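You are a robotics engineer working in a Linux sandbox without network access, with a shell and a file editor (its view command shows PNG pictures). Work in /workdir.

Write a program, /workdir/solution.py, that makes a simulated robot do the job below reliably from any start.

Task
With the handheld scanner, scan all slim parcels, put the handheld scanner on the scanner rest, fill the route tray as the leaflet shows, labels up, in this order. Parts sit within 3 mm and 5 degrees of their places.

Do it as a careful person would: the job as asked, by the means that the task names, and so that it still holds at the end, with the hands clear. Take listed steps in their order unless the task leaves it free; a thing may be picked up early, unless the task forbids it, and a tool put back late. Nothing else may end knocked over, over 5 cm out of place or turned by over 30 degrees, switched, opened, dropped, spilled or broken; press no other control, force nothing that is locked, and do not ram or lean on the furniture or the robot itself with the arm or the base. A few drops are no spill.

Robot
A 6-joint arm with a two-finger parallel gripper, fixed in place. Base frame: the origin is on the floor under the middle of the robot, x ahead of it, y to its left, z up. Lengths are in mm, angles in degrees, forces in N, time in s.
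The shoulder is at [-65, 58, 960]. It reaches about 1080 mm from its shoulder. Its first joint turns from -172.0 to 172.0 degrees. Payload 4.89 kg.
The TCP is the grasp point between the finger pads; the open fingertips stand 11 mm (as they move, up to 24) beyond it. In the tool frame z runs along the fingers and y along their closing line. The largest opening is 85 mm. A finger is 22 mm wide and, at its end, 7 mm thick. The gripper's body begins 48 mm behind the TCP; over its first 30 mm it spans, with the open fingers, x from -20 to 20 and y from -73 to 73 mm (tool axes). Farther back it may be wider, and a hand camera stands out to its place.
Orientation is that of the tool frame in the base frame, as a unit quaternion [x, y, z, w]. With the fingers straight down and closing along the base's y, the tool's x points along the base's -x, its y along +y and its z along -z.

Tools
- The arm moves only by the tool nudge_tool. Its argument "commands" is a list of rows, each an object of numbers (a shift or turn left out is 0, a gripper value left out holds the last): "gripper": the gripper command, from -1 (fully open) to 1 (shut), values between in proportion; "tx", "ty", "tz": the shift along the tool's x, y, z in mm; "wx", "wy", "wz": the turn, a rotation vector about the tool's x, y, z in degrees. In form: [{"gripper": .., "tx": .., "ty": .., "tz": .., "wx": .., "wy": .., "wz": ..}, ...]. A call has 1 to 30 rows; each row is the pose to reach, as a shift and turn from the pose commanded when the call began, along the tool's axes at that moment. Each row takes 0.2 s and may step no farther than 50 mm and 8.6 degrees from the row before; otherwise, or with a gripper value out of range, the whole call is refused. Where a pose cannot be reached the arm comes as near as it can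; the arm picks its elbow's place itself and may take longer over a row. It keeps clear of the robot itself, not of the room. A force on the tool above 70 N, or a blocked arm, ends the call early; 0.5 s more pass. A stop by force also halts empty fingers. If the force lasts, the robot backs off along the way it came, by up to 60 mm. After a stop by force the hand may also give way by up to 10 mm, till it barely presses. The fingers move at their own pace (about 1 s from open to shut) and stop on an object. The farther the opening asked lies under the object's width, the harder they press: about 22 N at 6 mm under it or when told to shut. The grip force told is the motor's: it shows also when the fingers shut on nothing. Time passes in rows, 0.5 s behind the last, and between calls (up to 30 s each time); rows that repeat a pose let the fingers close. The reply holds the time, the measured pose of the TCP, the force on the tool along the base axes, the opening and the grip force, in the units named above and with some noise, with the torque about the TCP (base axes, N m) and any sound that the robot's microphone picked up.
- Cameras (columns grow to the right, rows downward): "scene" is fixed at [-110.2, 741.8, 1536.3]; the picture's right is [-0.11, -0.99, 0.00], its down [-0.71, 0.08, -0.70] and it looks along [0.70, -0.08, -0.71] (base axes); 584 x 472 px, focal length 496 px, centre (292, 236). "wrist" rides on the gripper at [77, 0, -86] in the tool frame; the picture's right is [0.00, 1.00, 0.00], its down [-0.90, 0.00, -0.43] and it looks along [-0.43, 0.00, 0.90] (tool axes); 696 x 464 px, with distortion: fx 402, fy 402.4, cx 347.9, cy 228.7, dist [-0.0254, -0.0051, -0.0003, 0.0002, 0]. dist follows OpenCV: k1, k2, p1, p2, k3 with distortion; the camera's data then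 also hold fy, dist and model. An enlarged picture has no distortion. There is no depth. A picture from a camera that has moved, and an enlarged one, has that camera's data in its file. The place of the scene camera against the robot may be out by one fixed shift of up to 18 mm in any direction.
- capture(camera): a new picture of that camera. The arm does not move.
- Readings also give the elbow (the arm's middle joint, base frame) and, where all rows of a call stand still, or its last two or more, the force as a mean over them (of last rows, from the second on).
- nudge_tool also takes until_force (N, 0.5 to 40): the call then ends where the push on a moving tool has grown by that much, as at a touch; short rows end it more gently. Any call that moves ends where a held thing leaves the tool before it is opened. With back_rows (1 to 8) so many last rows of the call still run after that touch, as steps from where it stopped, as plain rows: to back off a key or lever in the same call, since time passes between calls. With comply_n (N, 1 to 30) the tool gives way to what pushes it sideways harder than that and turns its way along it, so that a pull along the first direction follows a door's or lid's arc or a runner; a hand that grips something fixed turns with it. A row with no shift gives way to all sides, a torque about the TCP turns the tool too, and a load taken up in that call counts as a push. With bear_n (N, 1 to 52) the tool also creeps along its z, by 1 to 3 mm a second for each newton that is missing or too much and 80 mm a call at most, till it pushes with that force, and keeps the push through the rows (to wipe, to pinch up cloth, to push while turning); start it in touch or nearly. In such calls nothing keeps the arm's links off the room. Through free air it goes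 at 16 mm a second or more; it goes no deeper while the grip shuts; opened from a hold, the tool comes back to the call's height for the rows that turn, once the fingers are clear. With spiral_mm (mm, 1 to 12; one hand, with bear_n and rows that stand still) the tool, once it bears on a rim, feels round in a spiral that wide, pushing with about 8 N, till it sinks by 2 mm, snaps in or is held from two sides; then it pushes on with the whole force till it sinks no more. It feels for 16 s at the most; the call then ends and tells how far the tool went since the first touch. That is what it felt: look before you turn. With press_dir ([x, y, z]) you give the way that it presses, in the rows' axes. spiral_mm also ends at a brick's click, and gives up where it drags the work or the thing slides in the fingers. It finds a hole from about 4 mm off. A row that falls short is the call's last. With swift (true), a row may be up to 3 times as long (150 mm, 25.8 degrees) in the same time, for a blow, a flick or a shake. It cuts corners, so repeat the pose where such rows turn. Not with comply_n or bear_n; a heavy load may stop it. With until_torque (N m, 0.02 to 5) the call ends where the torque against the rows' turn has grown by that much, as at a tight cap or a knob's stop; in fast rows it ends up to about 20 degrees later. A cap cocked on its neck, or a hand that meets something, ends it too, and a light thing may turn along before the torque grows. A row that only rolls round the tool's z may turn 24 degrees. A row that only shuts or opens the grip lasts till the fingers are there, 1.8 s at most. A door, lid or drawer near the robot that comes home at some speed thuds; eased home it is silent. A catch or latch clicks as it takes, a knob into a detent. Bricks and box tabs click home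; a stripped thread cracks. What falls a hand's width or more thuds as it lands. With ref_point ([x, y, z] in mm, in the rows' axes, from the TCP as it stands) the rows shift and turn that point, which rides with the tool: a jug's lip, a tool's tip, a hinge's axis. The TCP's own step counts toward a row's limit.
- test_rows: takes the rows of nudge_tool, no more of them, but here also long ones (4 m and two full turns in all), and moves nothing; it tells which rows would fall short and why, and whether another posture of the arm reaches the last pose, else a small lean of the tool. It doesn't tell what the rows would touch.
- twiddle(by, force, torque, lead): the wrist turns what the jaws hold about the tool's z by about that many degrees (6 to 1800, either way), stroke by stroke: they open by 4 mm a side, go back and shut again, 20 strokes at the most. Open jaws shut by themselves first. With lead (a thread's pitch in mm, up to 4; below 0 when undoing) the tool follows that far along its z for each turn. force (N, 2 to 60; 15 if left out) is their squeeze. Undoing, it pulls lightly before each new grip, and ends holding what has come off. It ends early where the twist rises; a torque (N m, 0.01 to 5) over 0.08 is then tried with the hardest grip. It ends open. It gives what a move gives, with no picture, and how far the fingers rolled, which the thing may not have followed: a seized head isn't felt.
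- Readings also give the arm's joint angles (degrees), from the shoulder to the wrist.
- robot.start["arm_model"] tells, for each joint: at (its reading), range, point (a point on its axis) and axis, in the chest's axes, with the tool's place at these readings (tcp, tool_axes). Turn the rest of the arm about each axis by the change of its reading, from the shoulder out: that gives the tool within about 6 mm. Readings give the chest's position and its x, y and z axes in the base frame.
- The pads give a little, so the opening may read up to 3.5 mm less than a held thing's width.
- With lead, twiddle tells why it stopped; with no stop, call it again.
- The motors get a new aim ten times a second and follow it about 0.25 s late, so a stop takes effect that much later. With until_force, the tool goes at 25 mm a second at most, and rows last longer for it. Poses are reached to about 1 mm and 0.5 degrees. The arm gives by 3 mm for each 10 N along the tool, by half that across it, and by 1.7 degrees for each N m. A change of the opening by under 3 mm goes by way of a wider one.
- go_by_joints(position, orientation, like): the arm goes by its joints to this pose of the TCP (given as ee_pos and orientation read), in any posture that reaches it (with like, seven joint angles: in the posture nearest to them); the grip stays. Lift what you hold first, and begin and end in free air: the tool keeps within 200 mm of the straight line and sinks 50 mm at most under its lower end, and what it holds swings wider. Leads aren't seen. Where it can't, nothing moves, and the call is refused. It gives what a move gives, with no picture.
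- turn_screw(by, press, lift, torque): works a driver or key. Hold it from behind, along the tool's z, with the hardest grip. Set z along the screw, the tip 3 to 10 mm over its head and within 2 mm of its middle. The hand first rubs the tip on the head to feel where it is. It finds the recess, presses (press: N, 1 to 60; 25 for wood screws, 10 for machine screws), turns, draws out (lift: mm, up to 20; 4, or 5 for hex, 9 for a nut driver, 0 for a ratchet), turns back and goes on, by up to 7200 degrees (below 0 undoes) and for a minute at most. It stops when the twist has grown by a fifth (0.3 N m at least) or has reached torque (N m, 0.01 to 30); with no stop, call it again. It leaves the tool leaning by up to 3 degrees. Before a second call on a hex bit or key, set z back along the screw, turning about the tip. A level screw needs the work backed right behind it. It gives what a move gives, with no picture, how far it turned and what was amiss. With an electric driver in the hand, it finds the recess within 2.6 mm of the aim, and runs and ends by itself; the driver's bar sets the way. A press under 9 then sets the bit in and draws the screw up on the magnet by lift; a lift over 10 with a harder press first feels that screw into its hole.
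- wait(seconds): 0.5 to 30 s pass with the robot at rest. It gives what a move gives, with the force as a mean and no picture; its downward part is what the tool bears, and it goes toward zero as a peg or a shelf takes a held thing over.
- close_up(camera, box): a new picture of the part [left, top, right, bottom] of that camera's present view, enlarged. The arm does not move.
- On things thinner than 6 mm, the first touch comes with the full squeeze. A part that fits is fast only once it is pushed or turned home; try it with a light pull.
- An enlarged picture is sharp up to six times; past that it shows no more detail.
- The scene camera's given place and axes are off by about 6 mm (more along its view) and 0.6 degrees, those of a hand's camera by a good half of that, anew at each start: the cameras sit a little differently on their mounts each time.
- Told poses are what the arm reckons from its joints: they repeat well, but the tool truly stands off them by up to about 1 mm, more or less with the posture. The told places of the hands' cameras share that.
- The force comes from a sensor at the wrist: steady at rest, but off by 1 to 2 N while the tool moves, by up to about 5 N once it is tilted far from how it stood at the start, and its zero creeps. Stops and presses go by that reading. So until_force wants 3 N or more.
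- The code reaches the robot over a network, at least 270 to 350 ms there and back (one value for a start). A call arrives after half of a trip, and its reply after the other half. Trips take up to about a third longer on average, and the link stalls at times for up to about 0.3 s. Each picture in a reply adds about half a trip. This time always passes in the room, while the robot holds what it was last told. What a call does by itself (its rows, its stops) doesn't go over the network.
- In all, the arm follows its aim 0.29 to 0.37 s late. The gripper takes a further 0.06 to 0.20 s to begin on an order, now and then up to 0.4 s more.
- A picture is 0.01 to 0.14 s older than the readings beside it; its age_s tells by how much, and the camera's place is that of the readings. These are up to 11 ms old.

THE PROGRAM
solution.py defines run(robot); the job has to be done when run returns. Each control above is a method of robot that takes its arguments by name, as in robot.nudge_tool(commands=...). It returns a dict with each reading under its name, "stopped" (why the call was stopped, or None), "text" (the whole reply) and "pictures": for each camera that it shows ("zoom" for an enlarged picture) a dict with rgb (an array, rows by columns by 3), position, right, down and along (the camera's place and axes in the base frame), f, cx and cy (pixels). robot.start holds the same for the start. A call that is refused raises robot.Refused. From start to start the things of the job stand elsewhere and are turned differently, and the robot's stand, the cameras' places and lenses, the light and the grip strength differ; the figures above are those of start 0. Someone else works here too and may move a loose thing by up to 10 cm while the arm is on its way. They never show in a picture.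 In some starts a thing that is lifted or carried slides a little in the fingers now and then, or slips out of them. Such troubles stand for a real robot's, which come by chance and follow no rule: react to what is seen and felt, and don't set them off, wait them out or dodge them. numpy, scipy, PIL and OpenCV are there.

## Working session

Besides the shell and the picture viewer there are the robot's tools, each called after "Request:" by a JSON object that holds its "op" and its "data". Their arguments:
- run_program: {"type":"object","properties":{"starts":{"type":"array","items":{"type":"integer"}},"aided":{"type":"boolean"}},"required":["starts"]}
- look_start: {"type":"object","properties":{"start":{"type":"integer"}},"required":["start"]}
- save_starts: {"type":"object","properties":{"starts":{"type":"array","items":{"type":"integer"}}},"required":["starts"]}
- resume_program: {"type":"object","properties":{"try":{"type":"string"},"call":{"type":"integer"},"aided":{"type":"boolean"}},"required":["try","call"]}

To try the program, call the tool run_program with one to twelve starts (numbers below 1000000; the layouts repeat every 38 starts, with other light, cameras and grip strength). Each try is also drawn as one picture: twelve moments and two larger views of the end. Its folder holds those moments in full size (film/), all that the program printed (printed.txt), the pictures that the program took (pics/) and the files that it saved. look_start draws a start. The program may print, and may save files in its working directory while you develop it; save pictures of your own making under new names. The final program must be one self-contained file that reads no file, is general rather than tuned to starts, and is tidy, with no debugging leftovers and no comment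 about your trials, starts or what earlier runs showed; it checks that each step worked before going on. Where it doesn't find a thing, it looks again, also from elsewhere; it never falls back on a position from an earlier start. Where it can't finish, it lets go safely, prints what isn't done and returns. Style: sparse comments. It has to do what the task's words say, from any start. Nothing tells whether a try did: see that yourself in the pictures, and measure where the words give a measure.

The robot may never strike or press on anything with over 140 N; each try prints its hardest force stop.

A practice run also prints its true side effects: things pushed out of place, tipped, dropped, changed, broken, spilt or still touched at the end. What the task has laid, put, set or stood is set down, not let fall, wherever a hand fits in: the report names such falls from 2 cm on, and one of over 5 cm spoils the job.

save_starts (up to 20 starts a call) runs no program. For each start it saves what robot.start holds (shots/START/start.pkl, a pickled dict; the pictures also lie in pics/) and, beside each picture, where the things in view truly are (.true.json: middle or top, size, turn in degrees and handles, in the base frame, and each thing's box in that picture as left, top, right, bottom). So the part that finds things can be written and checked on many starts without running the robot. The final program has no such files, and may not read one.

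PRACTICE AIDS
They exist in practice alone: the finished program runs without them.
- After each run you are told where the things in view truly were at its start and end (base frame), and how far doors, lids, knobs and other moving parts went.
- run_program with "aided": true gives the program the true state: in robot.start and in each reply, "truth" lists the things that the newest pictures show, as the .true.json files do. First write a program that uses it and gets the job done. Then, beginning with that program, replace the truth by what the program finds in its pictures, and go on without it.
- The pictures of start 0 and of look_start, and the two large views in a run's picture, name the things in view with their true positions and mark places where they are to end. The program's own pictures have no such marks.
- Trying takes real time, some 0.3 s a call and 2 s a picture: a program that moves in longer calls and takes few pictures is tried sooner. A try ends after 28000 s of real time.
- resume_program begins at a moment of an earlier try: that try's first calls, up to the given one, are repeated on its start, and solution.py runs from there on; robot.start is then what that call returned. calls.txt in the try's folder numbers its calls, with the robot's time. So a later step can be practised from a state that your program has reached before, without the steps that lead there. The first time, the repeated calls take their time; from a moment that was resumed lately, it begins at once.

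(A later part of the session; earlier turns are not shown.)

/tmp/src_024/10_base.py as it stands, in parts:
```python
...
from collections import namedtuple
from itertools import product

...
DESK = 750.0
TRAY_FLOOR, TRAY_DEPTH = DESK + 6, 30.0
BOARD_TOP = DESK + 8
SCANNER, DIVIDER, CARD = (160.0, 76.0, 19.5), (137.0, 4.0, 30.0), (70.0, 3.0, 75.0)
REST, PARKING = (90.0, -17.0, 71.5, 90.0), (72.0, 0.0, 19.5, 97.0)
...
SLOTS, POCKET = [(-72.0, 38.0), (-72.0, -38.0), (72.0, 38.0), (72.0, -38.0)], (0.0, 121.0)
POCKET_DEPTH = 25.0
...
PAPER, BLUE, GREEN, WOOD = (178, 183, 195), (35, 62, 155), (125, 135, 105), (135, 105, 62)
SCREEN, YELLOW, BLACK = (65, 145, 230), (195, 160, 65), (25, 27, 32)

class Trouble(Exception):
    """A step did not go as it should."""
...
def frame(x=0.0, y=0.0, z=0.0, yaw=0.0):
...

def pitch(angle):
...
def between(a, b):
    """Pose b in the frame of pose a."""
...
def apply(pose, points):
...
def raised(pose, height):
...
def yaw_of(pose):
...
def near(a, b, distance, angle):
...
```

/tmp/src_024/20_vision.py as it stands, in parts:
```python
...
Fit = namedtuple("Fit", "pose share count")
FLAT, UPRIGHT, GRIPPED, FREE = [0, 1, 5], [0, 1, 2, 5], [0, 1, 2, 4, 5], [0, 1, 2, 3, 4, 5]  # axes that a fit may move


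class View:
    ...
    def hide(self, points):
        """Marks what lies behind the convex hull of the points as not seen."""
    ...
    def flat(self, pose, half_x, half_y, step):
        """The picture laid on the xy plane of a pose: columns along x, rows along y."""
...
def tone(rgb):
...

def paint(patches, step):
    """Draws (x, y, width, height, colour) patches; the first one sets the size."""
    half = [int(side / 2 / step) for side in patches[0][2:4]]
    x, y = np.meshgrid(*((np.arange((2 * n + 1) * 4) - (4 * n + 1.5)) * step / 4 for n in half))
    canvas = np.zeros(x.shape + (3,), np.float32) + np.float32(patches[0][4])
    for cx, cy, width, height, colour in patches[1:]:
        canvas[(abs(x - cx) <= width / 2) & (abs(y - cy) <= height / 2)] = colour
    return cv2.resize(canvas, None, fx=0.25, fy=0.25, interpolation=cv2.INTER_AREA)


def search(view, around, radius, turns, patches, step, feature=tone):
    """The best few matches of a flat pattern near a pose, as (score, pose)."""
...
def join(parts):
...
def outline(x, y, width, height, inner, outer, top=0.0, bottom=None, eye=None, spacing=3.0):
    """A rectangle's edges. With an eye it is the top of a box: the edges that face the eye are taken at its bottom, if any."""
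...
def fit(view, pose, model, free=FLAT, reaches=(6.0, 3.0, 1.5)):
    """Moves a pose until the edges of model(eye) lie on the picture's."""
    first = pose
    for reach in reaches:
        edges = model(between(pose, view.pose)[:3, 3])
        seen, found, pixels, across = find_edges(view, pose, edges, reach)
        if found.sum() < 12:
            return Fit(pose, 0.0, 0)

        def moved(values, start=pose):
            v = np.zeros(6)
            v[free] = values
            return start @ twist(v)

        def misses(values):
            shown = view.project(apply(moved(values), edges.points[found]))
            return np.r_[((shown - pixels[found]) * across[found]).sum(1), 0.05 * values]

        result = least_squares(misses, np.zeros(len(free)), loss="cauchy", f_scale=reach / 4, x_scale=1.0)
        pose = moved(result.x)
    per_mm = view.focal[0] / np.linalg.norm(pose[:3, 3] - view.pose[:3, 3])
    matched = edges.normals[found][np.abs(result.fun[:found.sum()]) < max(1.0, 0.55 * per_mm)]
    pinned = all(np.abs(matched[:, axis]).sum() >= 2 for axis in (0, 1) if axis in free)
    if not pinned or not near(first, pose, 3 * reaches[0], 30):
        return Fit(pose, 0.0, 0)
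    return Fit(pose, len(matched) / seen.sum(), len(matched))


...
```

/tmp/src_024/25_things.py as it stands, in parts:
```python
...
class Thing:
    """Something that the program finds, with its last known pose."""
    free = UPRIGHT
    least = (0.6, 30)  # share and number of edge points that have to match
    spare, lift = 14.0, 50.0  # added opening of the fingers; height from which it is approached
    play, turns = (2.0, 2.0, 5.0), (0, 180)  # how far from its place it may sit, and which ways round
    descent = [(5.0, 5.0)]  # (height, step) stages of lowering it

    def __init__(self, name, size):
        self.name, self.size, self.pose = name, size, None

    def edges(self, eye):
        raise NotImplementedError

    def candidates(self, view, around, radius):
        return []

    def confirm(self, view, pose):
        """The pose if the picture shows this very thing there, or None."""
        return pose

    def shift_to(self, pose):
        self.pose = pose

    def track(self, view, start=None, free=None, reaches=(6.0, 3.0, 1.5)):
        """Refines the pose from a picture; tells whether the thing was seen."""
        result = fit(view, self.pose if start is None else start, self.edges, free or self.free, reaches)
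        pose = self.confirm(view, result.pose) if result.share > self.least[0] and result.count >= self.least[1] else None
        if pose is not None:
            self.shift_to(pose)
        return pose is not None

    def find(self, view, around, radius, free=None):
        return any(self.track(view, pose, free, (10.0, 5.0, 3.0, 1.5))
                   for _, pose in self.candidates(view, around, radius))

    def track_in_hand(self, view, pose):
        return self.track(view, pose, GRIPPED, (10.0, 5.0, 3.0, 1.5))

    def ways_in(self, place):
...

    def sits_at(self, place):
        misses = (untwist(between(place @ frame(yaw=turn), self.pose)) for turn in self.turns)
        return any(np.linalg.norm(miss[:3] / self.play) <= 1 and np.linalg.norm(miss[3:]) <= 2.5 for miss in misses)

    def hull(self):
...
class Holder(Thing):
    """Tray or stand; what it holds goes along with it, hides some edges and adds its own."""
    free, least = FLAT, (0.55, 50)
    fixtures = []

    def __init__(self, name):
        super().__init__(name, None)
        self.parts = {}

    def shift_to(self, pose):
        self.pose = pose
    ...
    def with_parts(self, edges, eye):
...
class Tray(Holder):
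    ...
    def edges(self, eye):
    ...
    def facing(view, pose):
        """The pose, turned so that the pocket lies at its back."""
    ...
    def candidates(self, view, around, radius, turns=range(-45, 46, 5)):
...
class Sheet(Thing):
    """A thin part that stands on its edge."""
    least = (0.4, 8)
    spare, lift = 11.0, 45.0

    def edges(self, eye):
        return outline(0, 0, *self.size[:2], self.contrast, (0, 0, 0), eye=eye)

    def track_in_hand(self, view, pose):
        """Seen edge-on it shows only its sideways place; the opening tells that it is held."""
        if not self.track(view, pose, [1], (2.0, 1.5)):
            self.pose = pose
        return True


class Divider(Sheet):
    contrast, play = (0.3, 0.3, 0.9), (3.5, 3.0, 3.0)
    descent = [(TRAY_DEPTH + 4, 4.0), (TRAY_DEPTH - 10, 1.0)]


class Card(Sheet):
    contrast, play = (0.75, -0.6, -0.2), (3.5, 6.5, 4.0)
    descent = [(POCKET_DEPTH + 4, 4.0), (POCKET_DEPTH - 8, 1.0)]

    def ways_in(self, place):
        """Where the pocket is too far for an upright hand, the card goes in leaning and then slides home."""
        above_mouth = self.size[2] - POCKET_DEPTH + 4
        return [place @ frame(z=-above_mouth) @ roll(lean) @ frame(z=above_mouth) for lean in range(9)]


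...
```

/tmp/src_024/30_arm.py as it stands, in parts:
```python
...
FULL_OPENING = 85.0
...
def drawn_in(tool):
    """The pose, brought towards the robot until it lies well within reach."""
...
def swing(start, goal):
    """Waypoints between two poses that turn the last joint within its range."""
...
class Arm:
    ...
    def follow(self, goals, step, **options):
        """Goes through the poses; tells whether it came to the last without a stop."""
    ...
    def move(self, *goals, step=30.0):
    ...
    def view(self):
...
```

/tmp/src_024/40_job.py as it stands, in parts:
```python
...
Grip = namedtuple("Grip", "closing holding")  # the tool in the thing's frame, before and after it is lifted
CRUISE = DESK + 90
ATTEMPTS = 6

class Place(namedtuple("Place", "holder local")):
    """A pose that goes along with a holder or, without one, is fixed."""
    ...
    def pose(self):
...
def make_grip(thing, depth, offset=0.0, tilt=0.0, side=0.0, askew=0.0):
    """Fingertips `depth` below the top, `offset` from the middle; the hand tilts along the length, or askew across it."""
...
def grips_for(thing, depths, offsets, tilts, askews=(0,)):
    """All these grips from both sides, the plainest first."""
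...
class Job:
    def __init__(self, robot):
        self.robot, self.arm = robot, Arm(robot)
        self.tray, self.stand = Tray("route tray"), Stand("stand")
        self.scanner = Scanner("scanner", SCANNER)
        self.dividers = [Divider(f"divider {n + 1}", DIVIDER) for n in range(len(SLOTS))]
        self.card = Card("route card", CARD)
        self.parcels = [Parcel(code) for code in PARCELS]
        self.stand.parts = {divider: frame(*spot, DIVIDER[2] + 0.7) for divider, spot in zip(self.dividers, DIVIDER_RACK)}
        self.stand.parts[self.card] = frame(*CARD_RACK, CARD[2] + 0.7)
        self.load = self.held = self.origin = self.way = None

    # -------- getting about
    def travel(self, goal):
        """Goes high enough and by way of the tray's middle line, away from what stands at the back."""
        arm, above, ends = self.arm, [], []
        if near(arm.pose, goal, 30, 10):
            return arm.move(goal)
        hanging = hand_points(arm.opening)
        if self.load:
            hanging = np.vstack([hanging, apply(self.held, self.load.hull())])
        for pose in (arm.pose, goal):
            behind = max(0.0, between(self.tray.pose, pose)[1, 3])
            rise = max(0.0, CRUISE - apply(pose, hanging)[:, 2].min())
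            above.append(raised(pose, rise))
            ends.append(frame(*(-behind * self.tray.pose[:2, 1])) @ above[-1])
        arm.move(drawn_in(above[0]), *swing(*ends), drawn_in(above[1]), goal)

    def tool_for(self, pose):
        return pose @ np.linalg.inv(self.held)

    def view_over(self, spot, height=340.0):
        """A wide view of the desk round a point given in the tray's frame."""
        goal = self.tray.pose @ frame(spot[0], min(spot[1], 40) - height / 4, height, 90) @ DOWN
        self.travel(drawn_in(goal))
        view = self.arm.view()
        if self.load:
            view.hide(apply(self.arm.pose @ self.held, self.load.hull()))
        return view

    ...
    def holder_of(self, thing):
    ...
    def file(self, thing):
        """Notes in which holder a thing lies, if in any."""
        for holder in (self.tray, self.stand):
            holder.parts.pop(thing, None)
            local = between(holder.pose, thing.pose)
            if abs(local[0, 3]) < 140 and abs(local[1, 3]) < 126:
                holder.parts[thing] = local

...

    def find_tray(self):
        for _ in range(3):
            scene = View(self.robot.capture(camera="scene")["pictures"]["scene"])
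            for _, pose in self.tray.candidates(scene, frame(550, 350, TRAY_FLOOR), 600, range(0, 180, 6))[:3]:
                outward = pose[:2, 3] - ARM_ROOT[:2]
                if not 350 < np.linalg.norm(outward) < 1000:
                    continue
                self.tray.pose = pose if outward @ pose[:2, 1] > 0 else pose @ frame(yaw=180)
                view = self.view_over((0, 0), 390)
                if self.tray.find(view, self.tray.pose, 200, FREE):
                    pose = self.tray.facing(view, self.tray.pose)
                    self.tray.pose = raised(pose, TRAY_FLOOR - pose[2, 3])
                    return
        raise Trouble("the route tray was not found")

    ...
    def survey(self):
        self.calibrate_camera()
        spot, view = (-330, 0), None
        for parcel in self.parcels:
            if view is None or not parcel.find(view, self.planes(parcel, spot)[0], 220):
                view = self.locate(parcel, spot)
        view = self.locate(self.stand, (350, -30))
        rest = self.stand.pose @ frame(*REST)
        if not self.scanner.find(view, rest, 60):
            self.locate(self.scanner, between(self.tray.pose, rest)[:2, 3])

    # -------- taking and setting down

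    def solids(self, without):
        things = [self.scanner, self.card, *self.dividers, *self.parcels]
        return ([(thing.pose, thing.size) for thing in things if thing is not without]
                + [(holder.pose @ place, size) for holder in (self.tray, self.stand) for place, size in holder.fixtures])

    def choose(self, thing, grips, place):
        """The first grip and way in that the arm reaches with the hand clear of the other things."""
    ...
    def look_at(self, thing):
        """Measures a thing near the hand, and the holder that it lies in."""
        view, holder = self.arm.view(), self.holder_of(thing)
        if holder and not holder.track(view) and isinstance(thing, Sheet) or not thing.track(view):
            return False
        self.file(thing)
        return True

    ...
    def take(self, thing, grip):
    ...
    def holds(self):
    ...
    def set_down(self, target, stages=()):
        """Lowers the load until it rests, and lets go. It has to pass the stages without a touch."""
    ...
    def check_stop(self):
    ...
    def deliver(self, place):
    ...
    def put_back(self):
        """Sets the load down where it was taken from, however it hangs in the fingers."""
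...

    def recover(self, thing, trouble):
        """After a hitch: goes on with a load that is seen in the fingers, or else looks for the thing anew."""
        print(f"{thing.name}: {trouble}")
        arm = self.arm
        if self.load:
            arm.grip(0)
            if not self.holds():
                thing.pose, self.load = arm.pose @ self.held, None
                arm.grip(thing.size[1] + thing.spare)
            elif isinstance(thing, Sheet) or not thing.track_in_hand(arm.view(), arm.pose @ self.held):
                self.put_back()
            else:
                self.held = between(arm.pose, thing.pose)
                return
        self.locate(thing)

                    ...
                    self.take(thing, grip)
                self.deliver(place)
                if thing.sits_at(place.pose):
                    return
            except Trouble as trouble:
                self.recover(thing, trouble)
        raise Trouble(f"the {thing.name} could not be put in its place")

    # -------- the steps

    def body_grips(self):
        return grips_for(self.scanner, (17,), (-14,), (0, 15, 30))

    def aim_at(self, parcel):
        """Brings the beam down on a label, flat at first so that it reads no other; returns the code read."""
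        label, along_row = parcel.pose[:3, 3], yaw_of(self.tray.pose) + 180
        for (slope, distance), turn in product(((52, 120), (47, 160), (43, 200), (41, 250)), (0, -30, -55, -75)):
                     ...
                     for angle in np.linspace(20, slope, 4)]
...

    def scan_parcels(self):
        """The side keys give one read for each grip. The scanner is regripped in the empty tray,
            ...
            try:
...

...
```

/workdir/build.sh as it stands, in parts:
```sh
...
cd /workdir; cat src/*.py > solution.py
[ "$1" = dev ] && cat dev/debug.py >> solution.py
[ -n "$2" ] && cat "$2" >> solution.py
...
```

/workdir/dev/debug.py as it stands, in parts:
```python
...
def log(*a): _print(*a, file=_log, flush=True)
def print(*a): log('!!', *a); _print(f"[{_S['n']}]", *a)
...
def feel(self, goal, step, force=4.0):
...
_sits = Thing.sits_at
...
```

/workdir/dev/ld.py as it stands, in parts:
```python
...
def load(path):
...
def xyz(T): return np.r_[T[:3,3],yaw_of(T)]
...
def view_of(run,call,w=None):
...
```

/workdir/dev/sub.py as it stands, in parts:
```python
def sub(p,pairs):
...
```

View /workdir/tmp/a.png

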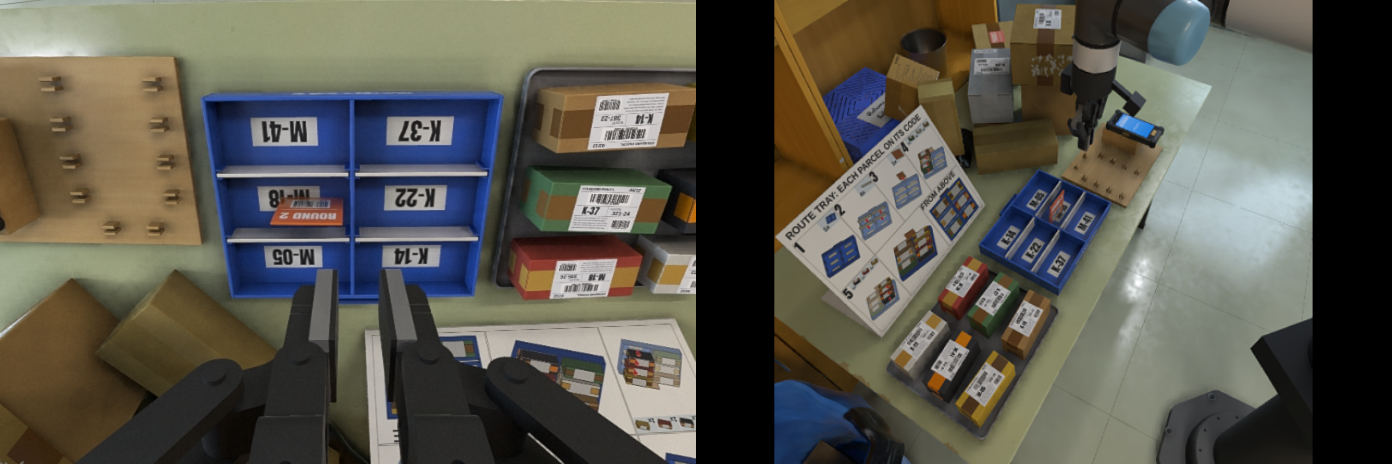

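```bash
cd /workdir; python3 - <<'EOF'
exec(open('dev/sub.py').read())
sub('src/20_vision.py',[("""    matched = edges.normals[found][np.abs(result.fun[:found.sum()]) < max(1.0, 0.55 * per_mm)]
    pinned = all(np.abs(matched[:, axis]).sum() >= 2 for axis in (0, 1) if axis in free)
    if not pinned or not near(first, pose, 3 * reaches[0], 30):
        return Fit(pose, 0.0, 0)
    return Fit(pose, len(matched) / seen.sum(), len(matched))
""","""    matched = edges.normals[found][np.abs(result.fun[:found.sum()]) < max(1.0, 0.55 * per_mm)]
    shares = np.square(matched).sum(0) / np.maximum(np.square(edges.normals[seen]).sum(0), 3)
    share = min(shares[axis] for axis in (0, 1) if axis in free)
    return Fit(pose, share * near(first, pose, 3 * reaches[0], 30), len(matched))
"""),
("""def paint(""","""def whiteness(rgb):
    return tone(rgb).min(-1, keepdims=True)


def orangeness(rgb):
    shade = tone(rgb)
    return np.clip(shade[..., :1] - shade[..., 1:2], 0.2, 0.6)


def paint(""")])
sub('src/10_base.py',[("SCREEN, YELLOW, BLACK = (65, 145, 230), (195, 160, 65), (25, 27, 32)","SCREEN, YELLOW, BLACK, ORANGE = (65, 145, 230), (195, 160, 65), (25, 27, 32), (200, 85, 30)")])
sub('src/25_things.py',[("least = (0.6, 30)  # share and number of edge points that have to match","least = (0.4, 30)  # share (along each axis) and number of edge points that have to match"),
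("FLAT, (0.55, 50)","FLAT, (0.35, 50)"),
("""    def track_in_hand(self, view, pose):
        \"\"\"Seen edge-on""","""    def candidates(self, view, around, radius):
        \"\"\"Matches the far edge of its top, which looks the same however much of its face is seen.\"\"\"
        away = around[:2, 3] - view.pose[:2, 3]
        turns = np.degrees(np.arctan2(-away[0], away[1])) - yaw_of(around) + np.arange(-90, 90, 2.5)
        pattern = [(0, 0, self.size[0] + 20, 9, BLUE), (0, -3, self.size[0], 4, self.colour)]
        return [(score, pose @ frame(y=-3)) for score, pose in search(view, around, radius, turns, pattern, 1.5, self.feature)]

    def confirm(self, view, pose):
        \"\"\"Checks that its top stands out all along, and keeps it facing as it did.\"\"\"
        eye = between(pose, view.pose)[:3, 3]
        rgb, seen = view.flat(pose @ frame(y=-np.copysign(3, eye[1])), self.size[0] / 2 - 3, 3, 3.0)
        contrast = np.sign(eye[1]) * (self.feature(rgb[-1]) - self.feature(rgb[0]))[seen[0] & seen[-1]]
        if contrast.size and np.median(contrast) < 0.1:
            return None
        return pose if pose[:3, 0] @ self.pose[:3, 0] > 0 else pose @ frame(yaw=180)

    def track_in_hand(self, view, pose):
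        \"\"\"Seen edge-on"""),
("    contrast, play = (0.3, 0.3, 0.9), (3.5, 3.0, 3.0)\n","    colour, contrast, feature = PAPER, (0.3, 0.3, 0.9), staticmethod(whiteness)\n    play = (3.5, 3.0, 3.0)\n"),
("    contrast, play = (0.75, -0.6, -0.2), (3.5, 6.5, 4.0)\n","    colour, contrast, feature = ORANGE, (0.75, -0.6, -0.2), staticmethod(orangeness)\n    play, turns = (3.5, 6.5, 4.0), (0,)\n"),
])
EOF
cat > dev/t.py <<'EOF'
exec(open('dev/ld.py').read())
import re
def test(run,call,th,around,w=14):
    v=view_of(run,call,w); t=time.time(); out=[]
    th.pose=around
    for sc,p in th.candidates(v,around,220):
        ok=th.track(v,p,FLAT,(10.,5.,3.,1.5)); r=fit(v,p,th.edges,FLAT,(10.,5.,3.,1.5))
        out.append(f"{sc:.2f} {'OK' if ok else '--'} {r.share:.1f}/{r.count} {np.round(xyz(r.pose)[[0,1,3]]).astype(int)}")
    print(run,call,th.name,f'{time.time()-t:.1f}s',' | '.join(out))
c=Card('card',CARD); d=Divider('div',DIVIDER)
test('024_start1',315,c,frame(641,507,754+75,-49)); test('024_start1',315,d,frame(641,507,754+30,-49))
for run,P in (('024_start1',(760,205)),('024_start3',(814,245)),('024_start5',(878,36)),('023_start0',(828,310))):
    call=int(re.search(r'\[(\d+)\] track stand ok',open(f'runs/{run}/log.txt').read())[1])
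    test(run,call,c,frame(*P,754+75,-49),85); test(run,call,d,frame(*P,754+30,-49),85)
EOF
python3 dev/t.py
```

```text
024_start1 315 card 1.3s 0.95 OK 1.0/24 [620 438 -50] | 0.70 -- 0.3/16 [ 528  639 -102] | 0.67 -- 0.0/0 [ 507  627 -128] | 0.65 -- 0.0/0 [ 396  552 -135] | 0.59 -- 0.7/18 [372 561  44] | 0.56 -- 0.0/0 [786 231 -17]
024_start1 315 div 1.7s 0.88 OK 1.0/47 [516 503 -49] | 0.86 OK 1.0/50 [611 394 -49] | 0.85 -- 0.0/40 [ 747  643 -135] | 0.83 OK 1.0/47 [573 554 -48] | 0.78 -- 0.2/43 [578 432 -49] | 0.78 OK 1.0/50 [668 445 -48]
024_start1 19 card 1.3s 0.95 OK 1.0/24 [784 306 -50] | 0.64 -- 0.0/14 [ 802  273 -122] | 0.59 -- 0.0/0 [ 975  355 -110] | 0.57 OK 0.7/21 [784 278 -52] | 0.53 -- 0.0/0 [926 336  55] | 0.48 -- 0.0/0 [ 962  330 -123]
024_start1 19 div 1.7s 0.91 OK 1.0/47 [660 202 -50] | 0.91 OK 1.0/47 [691 228 -50] | 0.90 OK 1.0/47 [722 254 -50] | 0.90 OK 1.0/47 [753 280 -50] | 0.85 -- 0.5/50 [953 306  40] | 0.85 -- 0.0/35 [685 332  41]
024_start3 19 card 1.3s 0.94 OK 1.0/24 [833 347 -48] | 0.66 -- 0.0/0 [ 850  313 -125] | 0.52 OK 0.8/20 [837 313 -52] | 0.52 -- 0.0/13 [814 369 -48] | 0.48 OK 0.5/14 [810 342 -42] | 0.45 -- 0.0/0 [1100  356  -23]
024_start3 19 div 1.7s 0.90 OK 1.0/47 [714 238 -47] | 0.90 OK 1.0/47 [744 265 -47] | 0.89 OK 1.0/47 [773 293 -47] | 0.89 OK 1.0/47 [803 320 -47] | 0.87 -- 0.0/46 [990 342  39] | 0.86 -- 0.0/39 [907 155  43]
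024_start5 19 card 1.4s 0.95 OK 1.0/24 [904 134 -51] | 0.72 -- 0.0/0 [1154  167  -20] | 0.65 -- 0.0/0 [ 919  102 -139] | 0.50 OK 0.6/16 [900 107 -57] | 0.47 -- 0.0/0 [1125  174  -10] | 0.44 -- 0.0/0 [880 163 -51]
024_start5 19 div 1.8s 0.90 OK 0.8/49 [873 108 -51] | 0.90 OK 0.5/47 [810  58 -51] | 0.90 OK 1.0/50 [841  84 -51] | 0.90 OK 1.0/45 [1136  160  -15] | 0.90 OK 0.5/47 [779  32 -51] | 0.76 -- 0.0/36 [779 -24 -51]
023_start0 19 card 1.3s 0.95 OK 1.0/24 [836 413 -42] | 0.72 -- 0.0/0 [1116  421  -24] | 0.67 -- 0.0/14 [ 855  381 -127] | 0.52 -- 0.6/15 [809 408 -34] | 0.50 OK 0.6/16 [836 384 -48]
023_start0 19 div 1.8s 0.90 OK 0.5/47 [728 292 -42] | 0.89 OK 0.5/47 [755 322 -42] | 0.89 OK 0.5/47 [782 352 -42] | 0.88 OK 1.0/50 [809 382 -42] | 0.86 -- 0.0/44 [717 468  42] | 0.84 -- 0.5/48 [1020  437   39]
```

```bash
cd /workdir; python3 - <<'EOF'
exec(open('dev/sub.py').read())
sub('src/25_things.py',[("""        return [(score, pose @ frame(y=-3)) for score, pose in search(view, around, radius, turns, pattern, 1.5, self.feature)]
""","""        matches = search(view, around, radius, turns, pattern, 1.5, self.feature)
        return sorted([(score, pose @ frame(y=-3)) for score, pose in matches if score > 0.75],
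                      key=lambda match: np.linalg.norm(match[1][:2, 3] - self.pose[:2, 3]))
"""),
("""    def find(self, view, around, radius, free=None):
        return any(self.track(view, pose, free, (10.0, 5.0, 3.0, 1.5))
                   for _, pose in self.candidates(view, around, radius))
""","""    def find(self, view, around, free=None):
        return any(self.track(view, pose, free or self.free_from_afar, WIDE)
                   for _, pose in self.candidates(view, around, self.radius))

    def levels(self):
        \"\"\"The heights at which its frame may lie: on the desk or a floor, on the tray's rim, on the parcels.\"\"\"
        return [DESK + support + self.size[2] for support in (4, 36, 60)]
"""),
("""        return self.track(view, pose, GRIPPED, (10.0, 5.0, 3.0, 1.5))
""","""        starts = (raised(pose, -down) @ pitch(angle) for down, angle in product((0, 10), (0, -8, 8)))
        return any(self.track(view, start, GRIPPED, WIDE) for start in starts)
"""),
("    free = UPRIGHT\n","    free = free_from_afar = UPRIGHT\n    radius = 220.0  # of the search in one picture\n"),
("    free, least = FLAT, (0.35, 50)\n    fixtures = []\n","    free = free_from_afar = FLAT\n    least = (0.35, 50)\n    fixtures = []\n"),
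("    least = (0.4, 8)\n","    free_from_afar, radius, least = FLAT, 125.0, (0.4, 8)\n"),
("""    def confirm(self, view, pose):
        return frame(*pose[:3, 3], yaw_of(pose))
""","""    def levels(self):
        return [TRAY_FLOOR]

    def confirm(self, view, pose):
        return frame(*pose[:2, 3], TRAY_FLOOR, yaw_of(pose))
"""),
("""    def edges(self, eye):
        return self.with_parts(outline(0, 0, 270""","""    def levels(self):
        return [BOARD_TOP]

    def edges(self, eye):
        return self.with_parts(outline(0, 0, 270"""),
])
sub('src/20_vision.py',[("# axes that a fit may move\n","# axes that a fit may move\nWIDE = (10.0, 5.0, 3.0, 1.5)  # how far edges are looked for, round by round, from a rough start\n")])
sub('src/10_base.py',[("from itertools import product","from contextlib import suppress\nfrom functools import partial\nfrom itertools import product")])
s=open('src/40_job.py').read()
def block(a,b,new):
    global s
    i=s.index(a); j=s.index(b,i) if b else len(s); s=s[:i]+new+s[j:]
block("        arm.move(drawn_in(above[0])","    def tool_for",'''        path = [drawn_in(above[0]), *swing(*ends), drawn_in(above[1])]
        if rise < 4:
            return arm.move(*path, goal)
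        arm.move(*path)
        if arm.feel(goal, 5.0, 8.0) > 3:
            self.check_stop()
            arm.move(path[-1], step=10)
            raise Trouble("the way down is blocked")

''')
block("            local = between(holder.pose, thing.pose)","    def find_tray",'''            if holder.pose is not None and np.all(np.abs(between(holder.pose, thing.pose)[:2, 3]) < (140, 128)):
                holder.parts[thing] = between(holder.pose, thing.pose)

    def spot_in(self, view, thing, spot):
        """Looks for a thing in a picture, round a point given in the tray's frame."""
        if isinstance(thing, Sheet):
            for other in (self.card, *self.dividers):
                if other is not thing:
                    view.hide(apply(other.pose, other.hull()))
        found = any(thing.find(view, self.tray.pose @ frame(*spot, level - TRAY_FLOOR)) for level in thing.levels())
        if found and not isinstance(thing, Holder):
            self.file(thing)
        return found

    def locate(self, thing, hint=None):
        """Looks for a thing where it was last seen or is to be expected, then all over the desk."""
        holder = self.holder_of(thing)
        if holder:
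            self.locate(holder)
            del holder.parts[thing]
        x, y = between(self.tray.pose, thing.pose)[:2, 3] if hint is None else hint
        spots = sorted(product(range(-450, 451, 150), (-80, 35)), key=lambda spot: np.hypot(spot[0] - x, spot[1] - y))
        for spot in [(x, min(y, 35))] + spots:
            view = self.view_over(spot)
            if self.spot_in(view, thing, spot):
                if isinstance(thing, Parcel):
                    self.update_parcels(view, spot, thing)
                return view
        raise Trouble(f"the {thing.name} was not found")

    def update_parcels(self, view, spot, found):
        for parcel in self.parcels:
            if parcel is not found and not self.holder_of(parcel) and (parcel.pose is None or not parcel.track(view)):
                self.spot_in(view, parcel, spot)

''')
s=s.replace("frame(spot[0], min(spot[1], 40) - height / 4, height, 90)","frame(spot[0], spot[1] - height / 4, height, 90)")
s=s.replace("""self.tray.find(view, self.tray.pose, 200, FREE):
                    pose = self.tray.facing(view, self.tray.pose)
                    self.tray.pose = raised(pose, TRAY_FLOOR - pose[2, 3])
""","""self.tray.find(view, self.tray.pose, FREE):
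                    self.tray.pose = self.tray.facing(view, self.tray.pose)
""")
block("        spot, view = (-330, 0), None","    # -------- taking",'''        for parcel in self.parcels:
            if parcel.pose is None:
                self.locate(parcel, (-330, 0))
        view = self.locate(self.stand, (350, -30))
        rest = (between(self.tray.pose, self.stand.pose) @ frame(*REST))[:2, 3]
        if not self.spot_in(view, self.scanner, rest):
            self.locate(self.scanner, rest)

''')
s=s.replace("""        if holder and not holder.track(view) and isinstance(thing, Sheet) or not thing.track(view):
            return False
""","""        if holder:
            holder.track(view)
        if not thing.track(view):
            return False
""")
block("    def recover(","    # -------- the steps",'''    def recover(self, thing):
        """After a hitch: goes on with a load that is seen in the fingers, or else looks for the thing anew."""
        arm = self.arm
        if self.load:
            arm.grip(0)
            if not self.holds():
                thing.pose, self.load = arm.pose @ self.held, None
                arm.grip(FULL_OPENING)
            elif isinstance(thing, Sheet) or not thing.track_in_hand(arm.view(), arm.pose @ self.held):
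                self.put_back()
            else:
                self.held = between(arm.pose, thing.pose)
                return
        self.locate(thing)

    def persist(self, thing, attempt, failure):
        """Repeats an attempt until it tells of success."""
        hitch = False
        for _ in range(ATTEMPTS):
            try:
                if hitch:
                    self.recover(thing)
                hitch = False
                if attempt():
                    return
            except Trouble as trouble:
                print(f"{thing.name}: {trouble}")
                hitch = True
        raise Trouble(failure)

    def put(self, thing, grips, place):
        def attempt():
            if not self.load:
                grip = self.approach(thing, grips, place)
                if thing.sits_at(place.pose):
                    return True
                self.take(thing, grip)
            self.deliver(place)
            return thing.sits_at(place.pose)

        self.persist(thing, attempt, f"the {thing.name} could not be put in its place")

    def arrange(self, tasks):
        for task in tasks:
            self.put(*task)
        self.inspect(tasks)

    def inspect(self, tasks):
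        """Looks from above whether the things of one holder are still in their places, and mends what is not."""
        view = self.locate(tasks[0].place.holder)
        amiss = [task for task in tasks if not (task.thing.track(view, task.thing.pose, FLAT)
                                                and task.thing.sits_at(task.place.pose, 2.0))]
        for task in amiss:
            self.put(*task)

    def stand_clear(self):
        """Sets down whatever is held and raises the hand."""
        arm = self.arm
        if self.load and self.holds():
            with suppress(Trouble):
                self.put_back()
        if self.load and self.holds():
            arm.feel(raised(arm.pose, DESK - arm.pose[2, 3]), 5.0, 6.0)
            arm.grip(self.load.size[1] + self.load.spare)
        arm.follow([drawn_in(raised(arm.pose, max(0.0, CRUISE + 150 - arm.pose[2, 3])))], 20.0)

''')
block("    def body_grips","    def aim_at",'''    def scanner_task(self, holder, local):
        return Task(self.scanner, grips_for(self.scanner, (17,), (-14,), (0, 15, 30)), Place(holder, frame(*local)))

''')
block("    def scan_parcels",None,'''    def scan(self, parcel):
        """The side keys give one read for each grip. The scanner is regripped in the empty tray,
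        whose wall keeps the beam off the labels of other parcels."""
        scanner, _, parking = task = self.scanner_task(self.tray, PARKING)
        if self.load or not near(parking.pose, scanner.pose, 8, 5):
            self.put(*task)
        if parcel.code not in self.scanned:
            self.take(scanner, self.approach(scanner, [make_grip(scanner, 17, 18.5, 35, 180)], parking))
            self.scanned.add(self.aim_at(parcel))
            self.deliver(parking)
        if parcel.code not in self.scanned:
            self.locate(parcel)
        return parcel.code in self.scanned

    def scan_parcels(self):
        for parcel in self.parcels:
            self.persist(self.scanner, partial(self.scan, parcel), f"the {parcel.name} could not be scanned")

    def return_scanner(self):
        self.put(*self.scanner_task(self.stand, REST))

    def insert_dividers(self):
        self.arrange([Task(divider, grips_for(divider, (15, 9), (0, -15, 15, -30, 30), (20, 35)),
                           Place(self.tray, frame(*slot, DIVIDER[2]))) for divider, slot in zip(self.dividers, SLOTS)])

    def insert_card(self):
        pocket = Place(self.tray, frame(*POCKET, TRAY_DEPTH - POCKET_DEPTH + CARD[2]))
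        self.put(self.card, grips_for(self.card, (22,), (0,), (20, 35)), pocket)

    def place_parcels(self):
        tasks = []
        for parcel in self.parcels:
            depth = min(24, parcel.size[2] - TRAY_DEPTH - 4)
            grips = grips_for(parcel, (depth, depth - 4), (0, -12, 12, -24, 24), (0, 12, 24, 35), (0, -4, 4, -8, 8, -12, 12))
            tasks.append(Task(parcel, grips, Place(self.tray, frame(*parcel.kind.cell, parcel.size[2]))))
        self.arrange(tasks)

    def check_scanner(self):
        self.inspect([self.scanner_task(self.stand, REST)])


def run(robot):
    job = Job(robot)
    steps = [("find the things", job.survey), ("scan the parcels", job.scan_parcels),
             ("put the scanner on its rest", job.return_scanner), ("insert the dividers", job.insert_dividers),
             ("insert the route card", job.insert_card), ("put the parcels in the tray", job.place_parcels),
             ("check that the scanner is still on its rest", job.check_scanner)]
    for number, (_, step) in enumerate(steps):
        try:
            step()
        except (Trouble, robot.Refused) as trouble:
            print(f"Stopped: {trouble}. Not done: " + "; ".join(name for name, _ in steps[number:]) + ".")
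            break
    job.stand_clear()
''')
s=s.replace('CRUISE = DESK + 90','Task = namedtuple("Task", "thing grips place")\nCRUISE = DESK + 92').replace("ATTEMPTS = 6","ATTEMPTS = 8")
s=s.replace("self.load = self.held = self.origin = self.way = None","self.load = self.held = self.origin = self.way = None\n        self.scanned = set()")
open('src/40_job.py','w').write(s)
sub('src/25_things.py',[("def sits_at(self, place):","def sits_at(self, place, leeway=1.0):"),("self.play) <= 1 and","self.play) <= leeway and")])
sub('dev/debug.py',[("def sits_at(self, place):\n    r = _sits(self, place)","def sits_at(self, place, leeway=1.0):\n    r = _sits(self, place, leeway)")])
EOF
cat > dev/fake.py <<'EOF'
# emulates troubles: things set down mid-way, and beliefs shifted as if someone had moved the thing
Job.scan_parcels = lambda self: None
Job.return_scanner = lambda self: None
_rng = np.random.default_rng(int(time_seed := __import__('time').time()))
def _shove(thing):
    a = _rng.uniform(0, 6.28); d = _rng.uniform(50, 100)
    if np.sin(a) > 0.3: a = -a
    P = _J.tray.pose
    thing.shift_to(frame(*(P[:3, :3] @ (d * np.cos(a), d * np.sin(a), 0))) @ thing.pose @ frame(yaw=_rng.uniform(-15, 15)))
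    log('  FAKE shove', thing.name, d)
_done = set()
_carry = Job.carry_over
def carry_over(self, place):
    global _J; _J = self; th = self.load
    spots = {'divider 1': (175, -150, -6, 15), 'divider 3': (70, -70, 0, 0), 'route card': (72, 0, 0, 5), 'parcel K-37': (0, -175, -6, 20), 'parcel K-22': (70, 30, 30, 60)}
    if th.name in spots and th.name not in _done:
        _done.add(th.name); x, y, z, a = spots[th.name]
        T = self.tray.pose @ frame(x, y, z + th.size[2], a + yaw_of(self.way)); self.travel(raised(self.tool_for(T), th.lift + 30)); self.set_down(T)
        self.load = th; self.arm.grip(0); self.travel(frame(-40, 50, 60) @ self.arm.pose)
        raise Trouble('FAKE drop')
    if th.name in ('divider 2', 'parcel K-14', 'parcel M-18') and th.name not in _done:
        _done.add(th.name); _shove(self.tray)
    return _carry(self, place)
Job.carry_over = carry_over
_appr = Job.approach
def approach(self, thing, grips, place):
    global _J; _J = self
    if ('a', thing.name) not in _done:
        _done.add(('a', thing.name))
        if thing.name == 'divider 4': _shove(self.stand)
        if thing.name == 'parcel M-41': _shove(thing)
    return _appr(self, thing, grips, place)
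Job.approach = approach
EOF
./build.sh dev dev/fake.py
```

```text
1242 solution.py
```

Request:
{"op": "run_program", "data": {"starts": [6,7], "aided": true}}

```text
start 6: the program ran to its end; ended at 692 s after 302 calls; force stops 0; side effects: none; picture: runs/025_start6/film.png
truly, at the start (base frame, mm): handheld scanner middle [885.0, 38.0, 820.0], turned -55.0 degrees; scanner rest top [885.0, 38.0, 810.0], turned -55.0 degrees; slim parcel middle [386.0, 567.0, 783.0], turned -46.0 degrees; slim parcel middle [414.0, 794.0, 780.0], turned -51.0 degrees; slim parcel middle [450.0, 623.0, 785.0], turned 129.0 degrees; slim parcel middle [285.0, 681.0, 781.0], turned -52.0 degrees; slim parcel middle [515.0, 680.0, 782.0], turned -47.0 degrees; slim parcel middle [350.0, 737.0, 784.0], turned 134.0 degrees; white divider middle [746.0, 124.0, 774.0], turned -55.0 degrees; white divider middle [779.0, 147.0, 774.0], turned -55.0 degrees; white divider middle [812.0, 170.0, 774.0], turned -55.0 degrees; white divider middle [844.0, 193.0, 774.0], turned -55.0 degrees; orange route card middle [877.0, 216.0, 796.0], turned -55.0 degrees; grey inbound tray middle [400.0, 680.0, 756.0], turned -49.0 degrees
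truly, at the end (base frame, mm): handheld scanner middle [885.0, 38.0, 820.0], turned -55.0 degrees; scanner rest top [885.0, 38.0, 810.0], turned -55.0 degrees; slim parcel middle [386.0, 567.0, 783.0], turned -46.0 degrees; slim parcel middle [414.0, 794.0, 780.0], turned -51.0 degrees; slim parcel middle [450.0, 623.0, 785.0], turned 129.0 degrees; slim parcel middle [285.0, 681.0, 781.0], turned -52.0 degrees; slim parcel middle [515.0, 680.0, 782.0], turned -47.0 degrees; slim parcel middle [350.0, 737.0, 784.0], turned 134.0 degrees; white divider middle [607.0, 518.0, 771.0], turned -49.0 degrees; white divider middle [549.0, 468.0, 771.0], turned -49.0 degrees; white divider middle [619.0, 339.0, 786.0], turned -49.0 degrees; white divider middle [844.0, 193.0, 774.0], turned -55.0 degrees; orange route card middle [877.0, 216.0, 796.0], turned -55.0 degrees; blue route tray middle [630.0, 441.0, 768.0], turned -49.0 degrees
truly, parts that move: front scan key slides from 0 (shut) to 1 (open) mm: -0 at the start, -0 to -0 on the way, -0 at the end; left scan key slides from 0 (shut) to 1 (open) mm: -0 at the start, -0 to -0 on the way, -0 at the end
[38] divider 1: FAKE drop
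[117] divider 3: FAKE drop
[143] divider 3: it is not where it was seen
[169] divider 3: it is not where it was seen
[193] divider 3: it is not where it was seen
[217] divider 3: it is not where it was seen
[245] divider 3: it is not where it was seen
[273] divider 3: it is not where it was seen
[301] divider 3: it is not where it was seen
[301] Stopped: the divider 3 could not be put in its place. Not done: insert the dividers; insert the route card; put the parcels in the tray; check that the scanner is still on its rest.

start 7: the program ran to its end; ended at 408 s after 179 calls; force stops 0; side effects: none; picture: runs/025_start7/film.png
truly, at the start (base frame, mm): handheld scanner middle [883.0, 95.0, 820.0], turned -59.0 degrees; scanner rest top [883.0, 95.0, 810.0], turned -59.0 degrees; slim parcel middle [421.0, 602.0, 783.0], turned -46.0 degrees; slim parcel middle [450.0, 830.0, 780.0], turned -51.0 degrees; slim parcel middle [485.0, 659.0, 785.0], turned 129.0 degrees; slim parcel middle [321.0, 716.0, 781.0], turned -52.0 degrees; slim parcel middle [550.0, 715.0, 782.0], turned -47.0 degrees; slim parcel middle [385.0, 773.0, 784.0], turned 134.0 degrees; white divider middle [752.0, 191.0, 774.0], turned -59.0 degrees; white divider middle [786.0, 212.0, 774.0], turned -59.0 degrees; white divider middle [820.0, 233.0, 774.0], turned -59.0 degrees; white divider middle [854.0, 253.0, 774.0], turned -59.0 degrees; orange route card middle [889.0, 274.0, 796.0], turned -59.0 degrees; blue route tray middle [665.0, 477.0, 768.0], turned -49.0 degrees
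truly, at the end (base frame, mm): handheld scanner middle [883.0, 95.0, 820.0], turned -59.0 degrees; scanner rest top [883.0, 95.0, 810.0], turned -59.0 degrees; slim parcel middle [421.0, 602.0, 783.0], turned -46.0 degrees; slim parcel middle [450.0, 830.0, 780.0], turned -51.0 degrees; slim parcel middle [485.0, 659.0, 785.0], turned 129.0 degrees; slim parcel middle [321.0, 716.0, 781.0], turned -52.0 degrees; slim parcel middle [550.0, 715.0, 782.0], turned -47.0 degrees; white divider middle [655.0, 223.0, 756.0], turned -35.0 degrees; white divider middle [786.0, 212.0, 774.0], turned -59.0 degrees; white divider middle [820.0, 233.0, 774.0], turned -59.0 degrees; white divider middle [854.0, 253.0, 774.0], turned -59.0 degrees; orange route card middle [889.0, 274.0, 796.0], turned -59.0 degrees; front scan key middle [833.0, 64.0, 829.0], slid to -0.0 (shut 0.0, open 1.0); left scan key middle [874.0, 133.0, 820.0], slid to -0.0 (shut 0.0, open 1.0); wooden parts stand middle [851.0, 181.0, 780.0], turned -59.0 degrees; right scan key middle [913.0, 69.0, 820.0], slid to -0.0 (shut 0.0, open 1.0)
truly, parts that move: front scan key slides from 0 (shut) to 1 (open) mm: -0 at the start, -0 to -0 on the way, -0 at the end; right scan key slides from 0 (shut) to 1 (open) mm: -0 at the start, -0 to -0 on the way, -0 at the end; left scan key slides from 0 (shut) to 1 (open) mm: -0 at the start, -0 to -0 on the way, -0 at the end
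[42] divider 1: FAKE drop
[58] divider 1: the fingers did not get round it
[78] divider 1: it is not where it was seen
[98] divider 1: it is not where it was seen
[118] divider 1: it is not where it was seen
[138] divider 1: it is not where it was seen
[158] divider 1: it is not where it was seen
[178] divider 1: it is not where it was seen
[178] Stopped: the divider 1 could not be put in its place. Not done: insert the dividers; insert the route card; put the parcels in the tray; check that the scanner is still on its rest.
```

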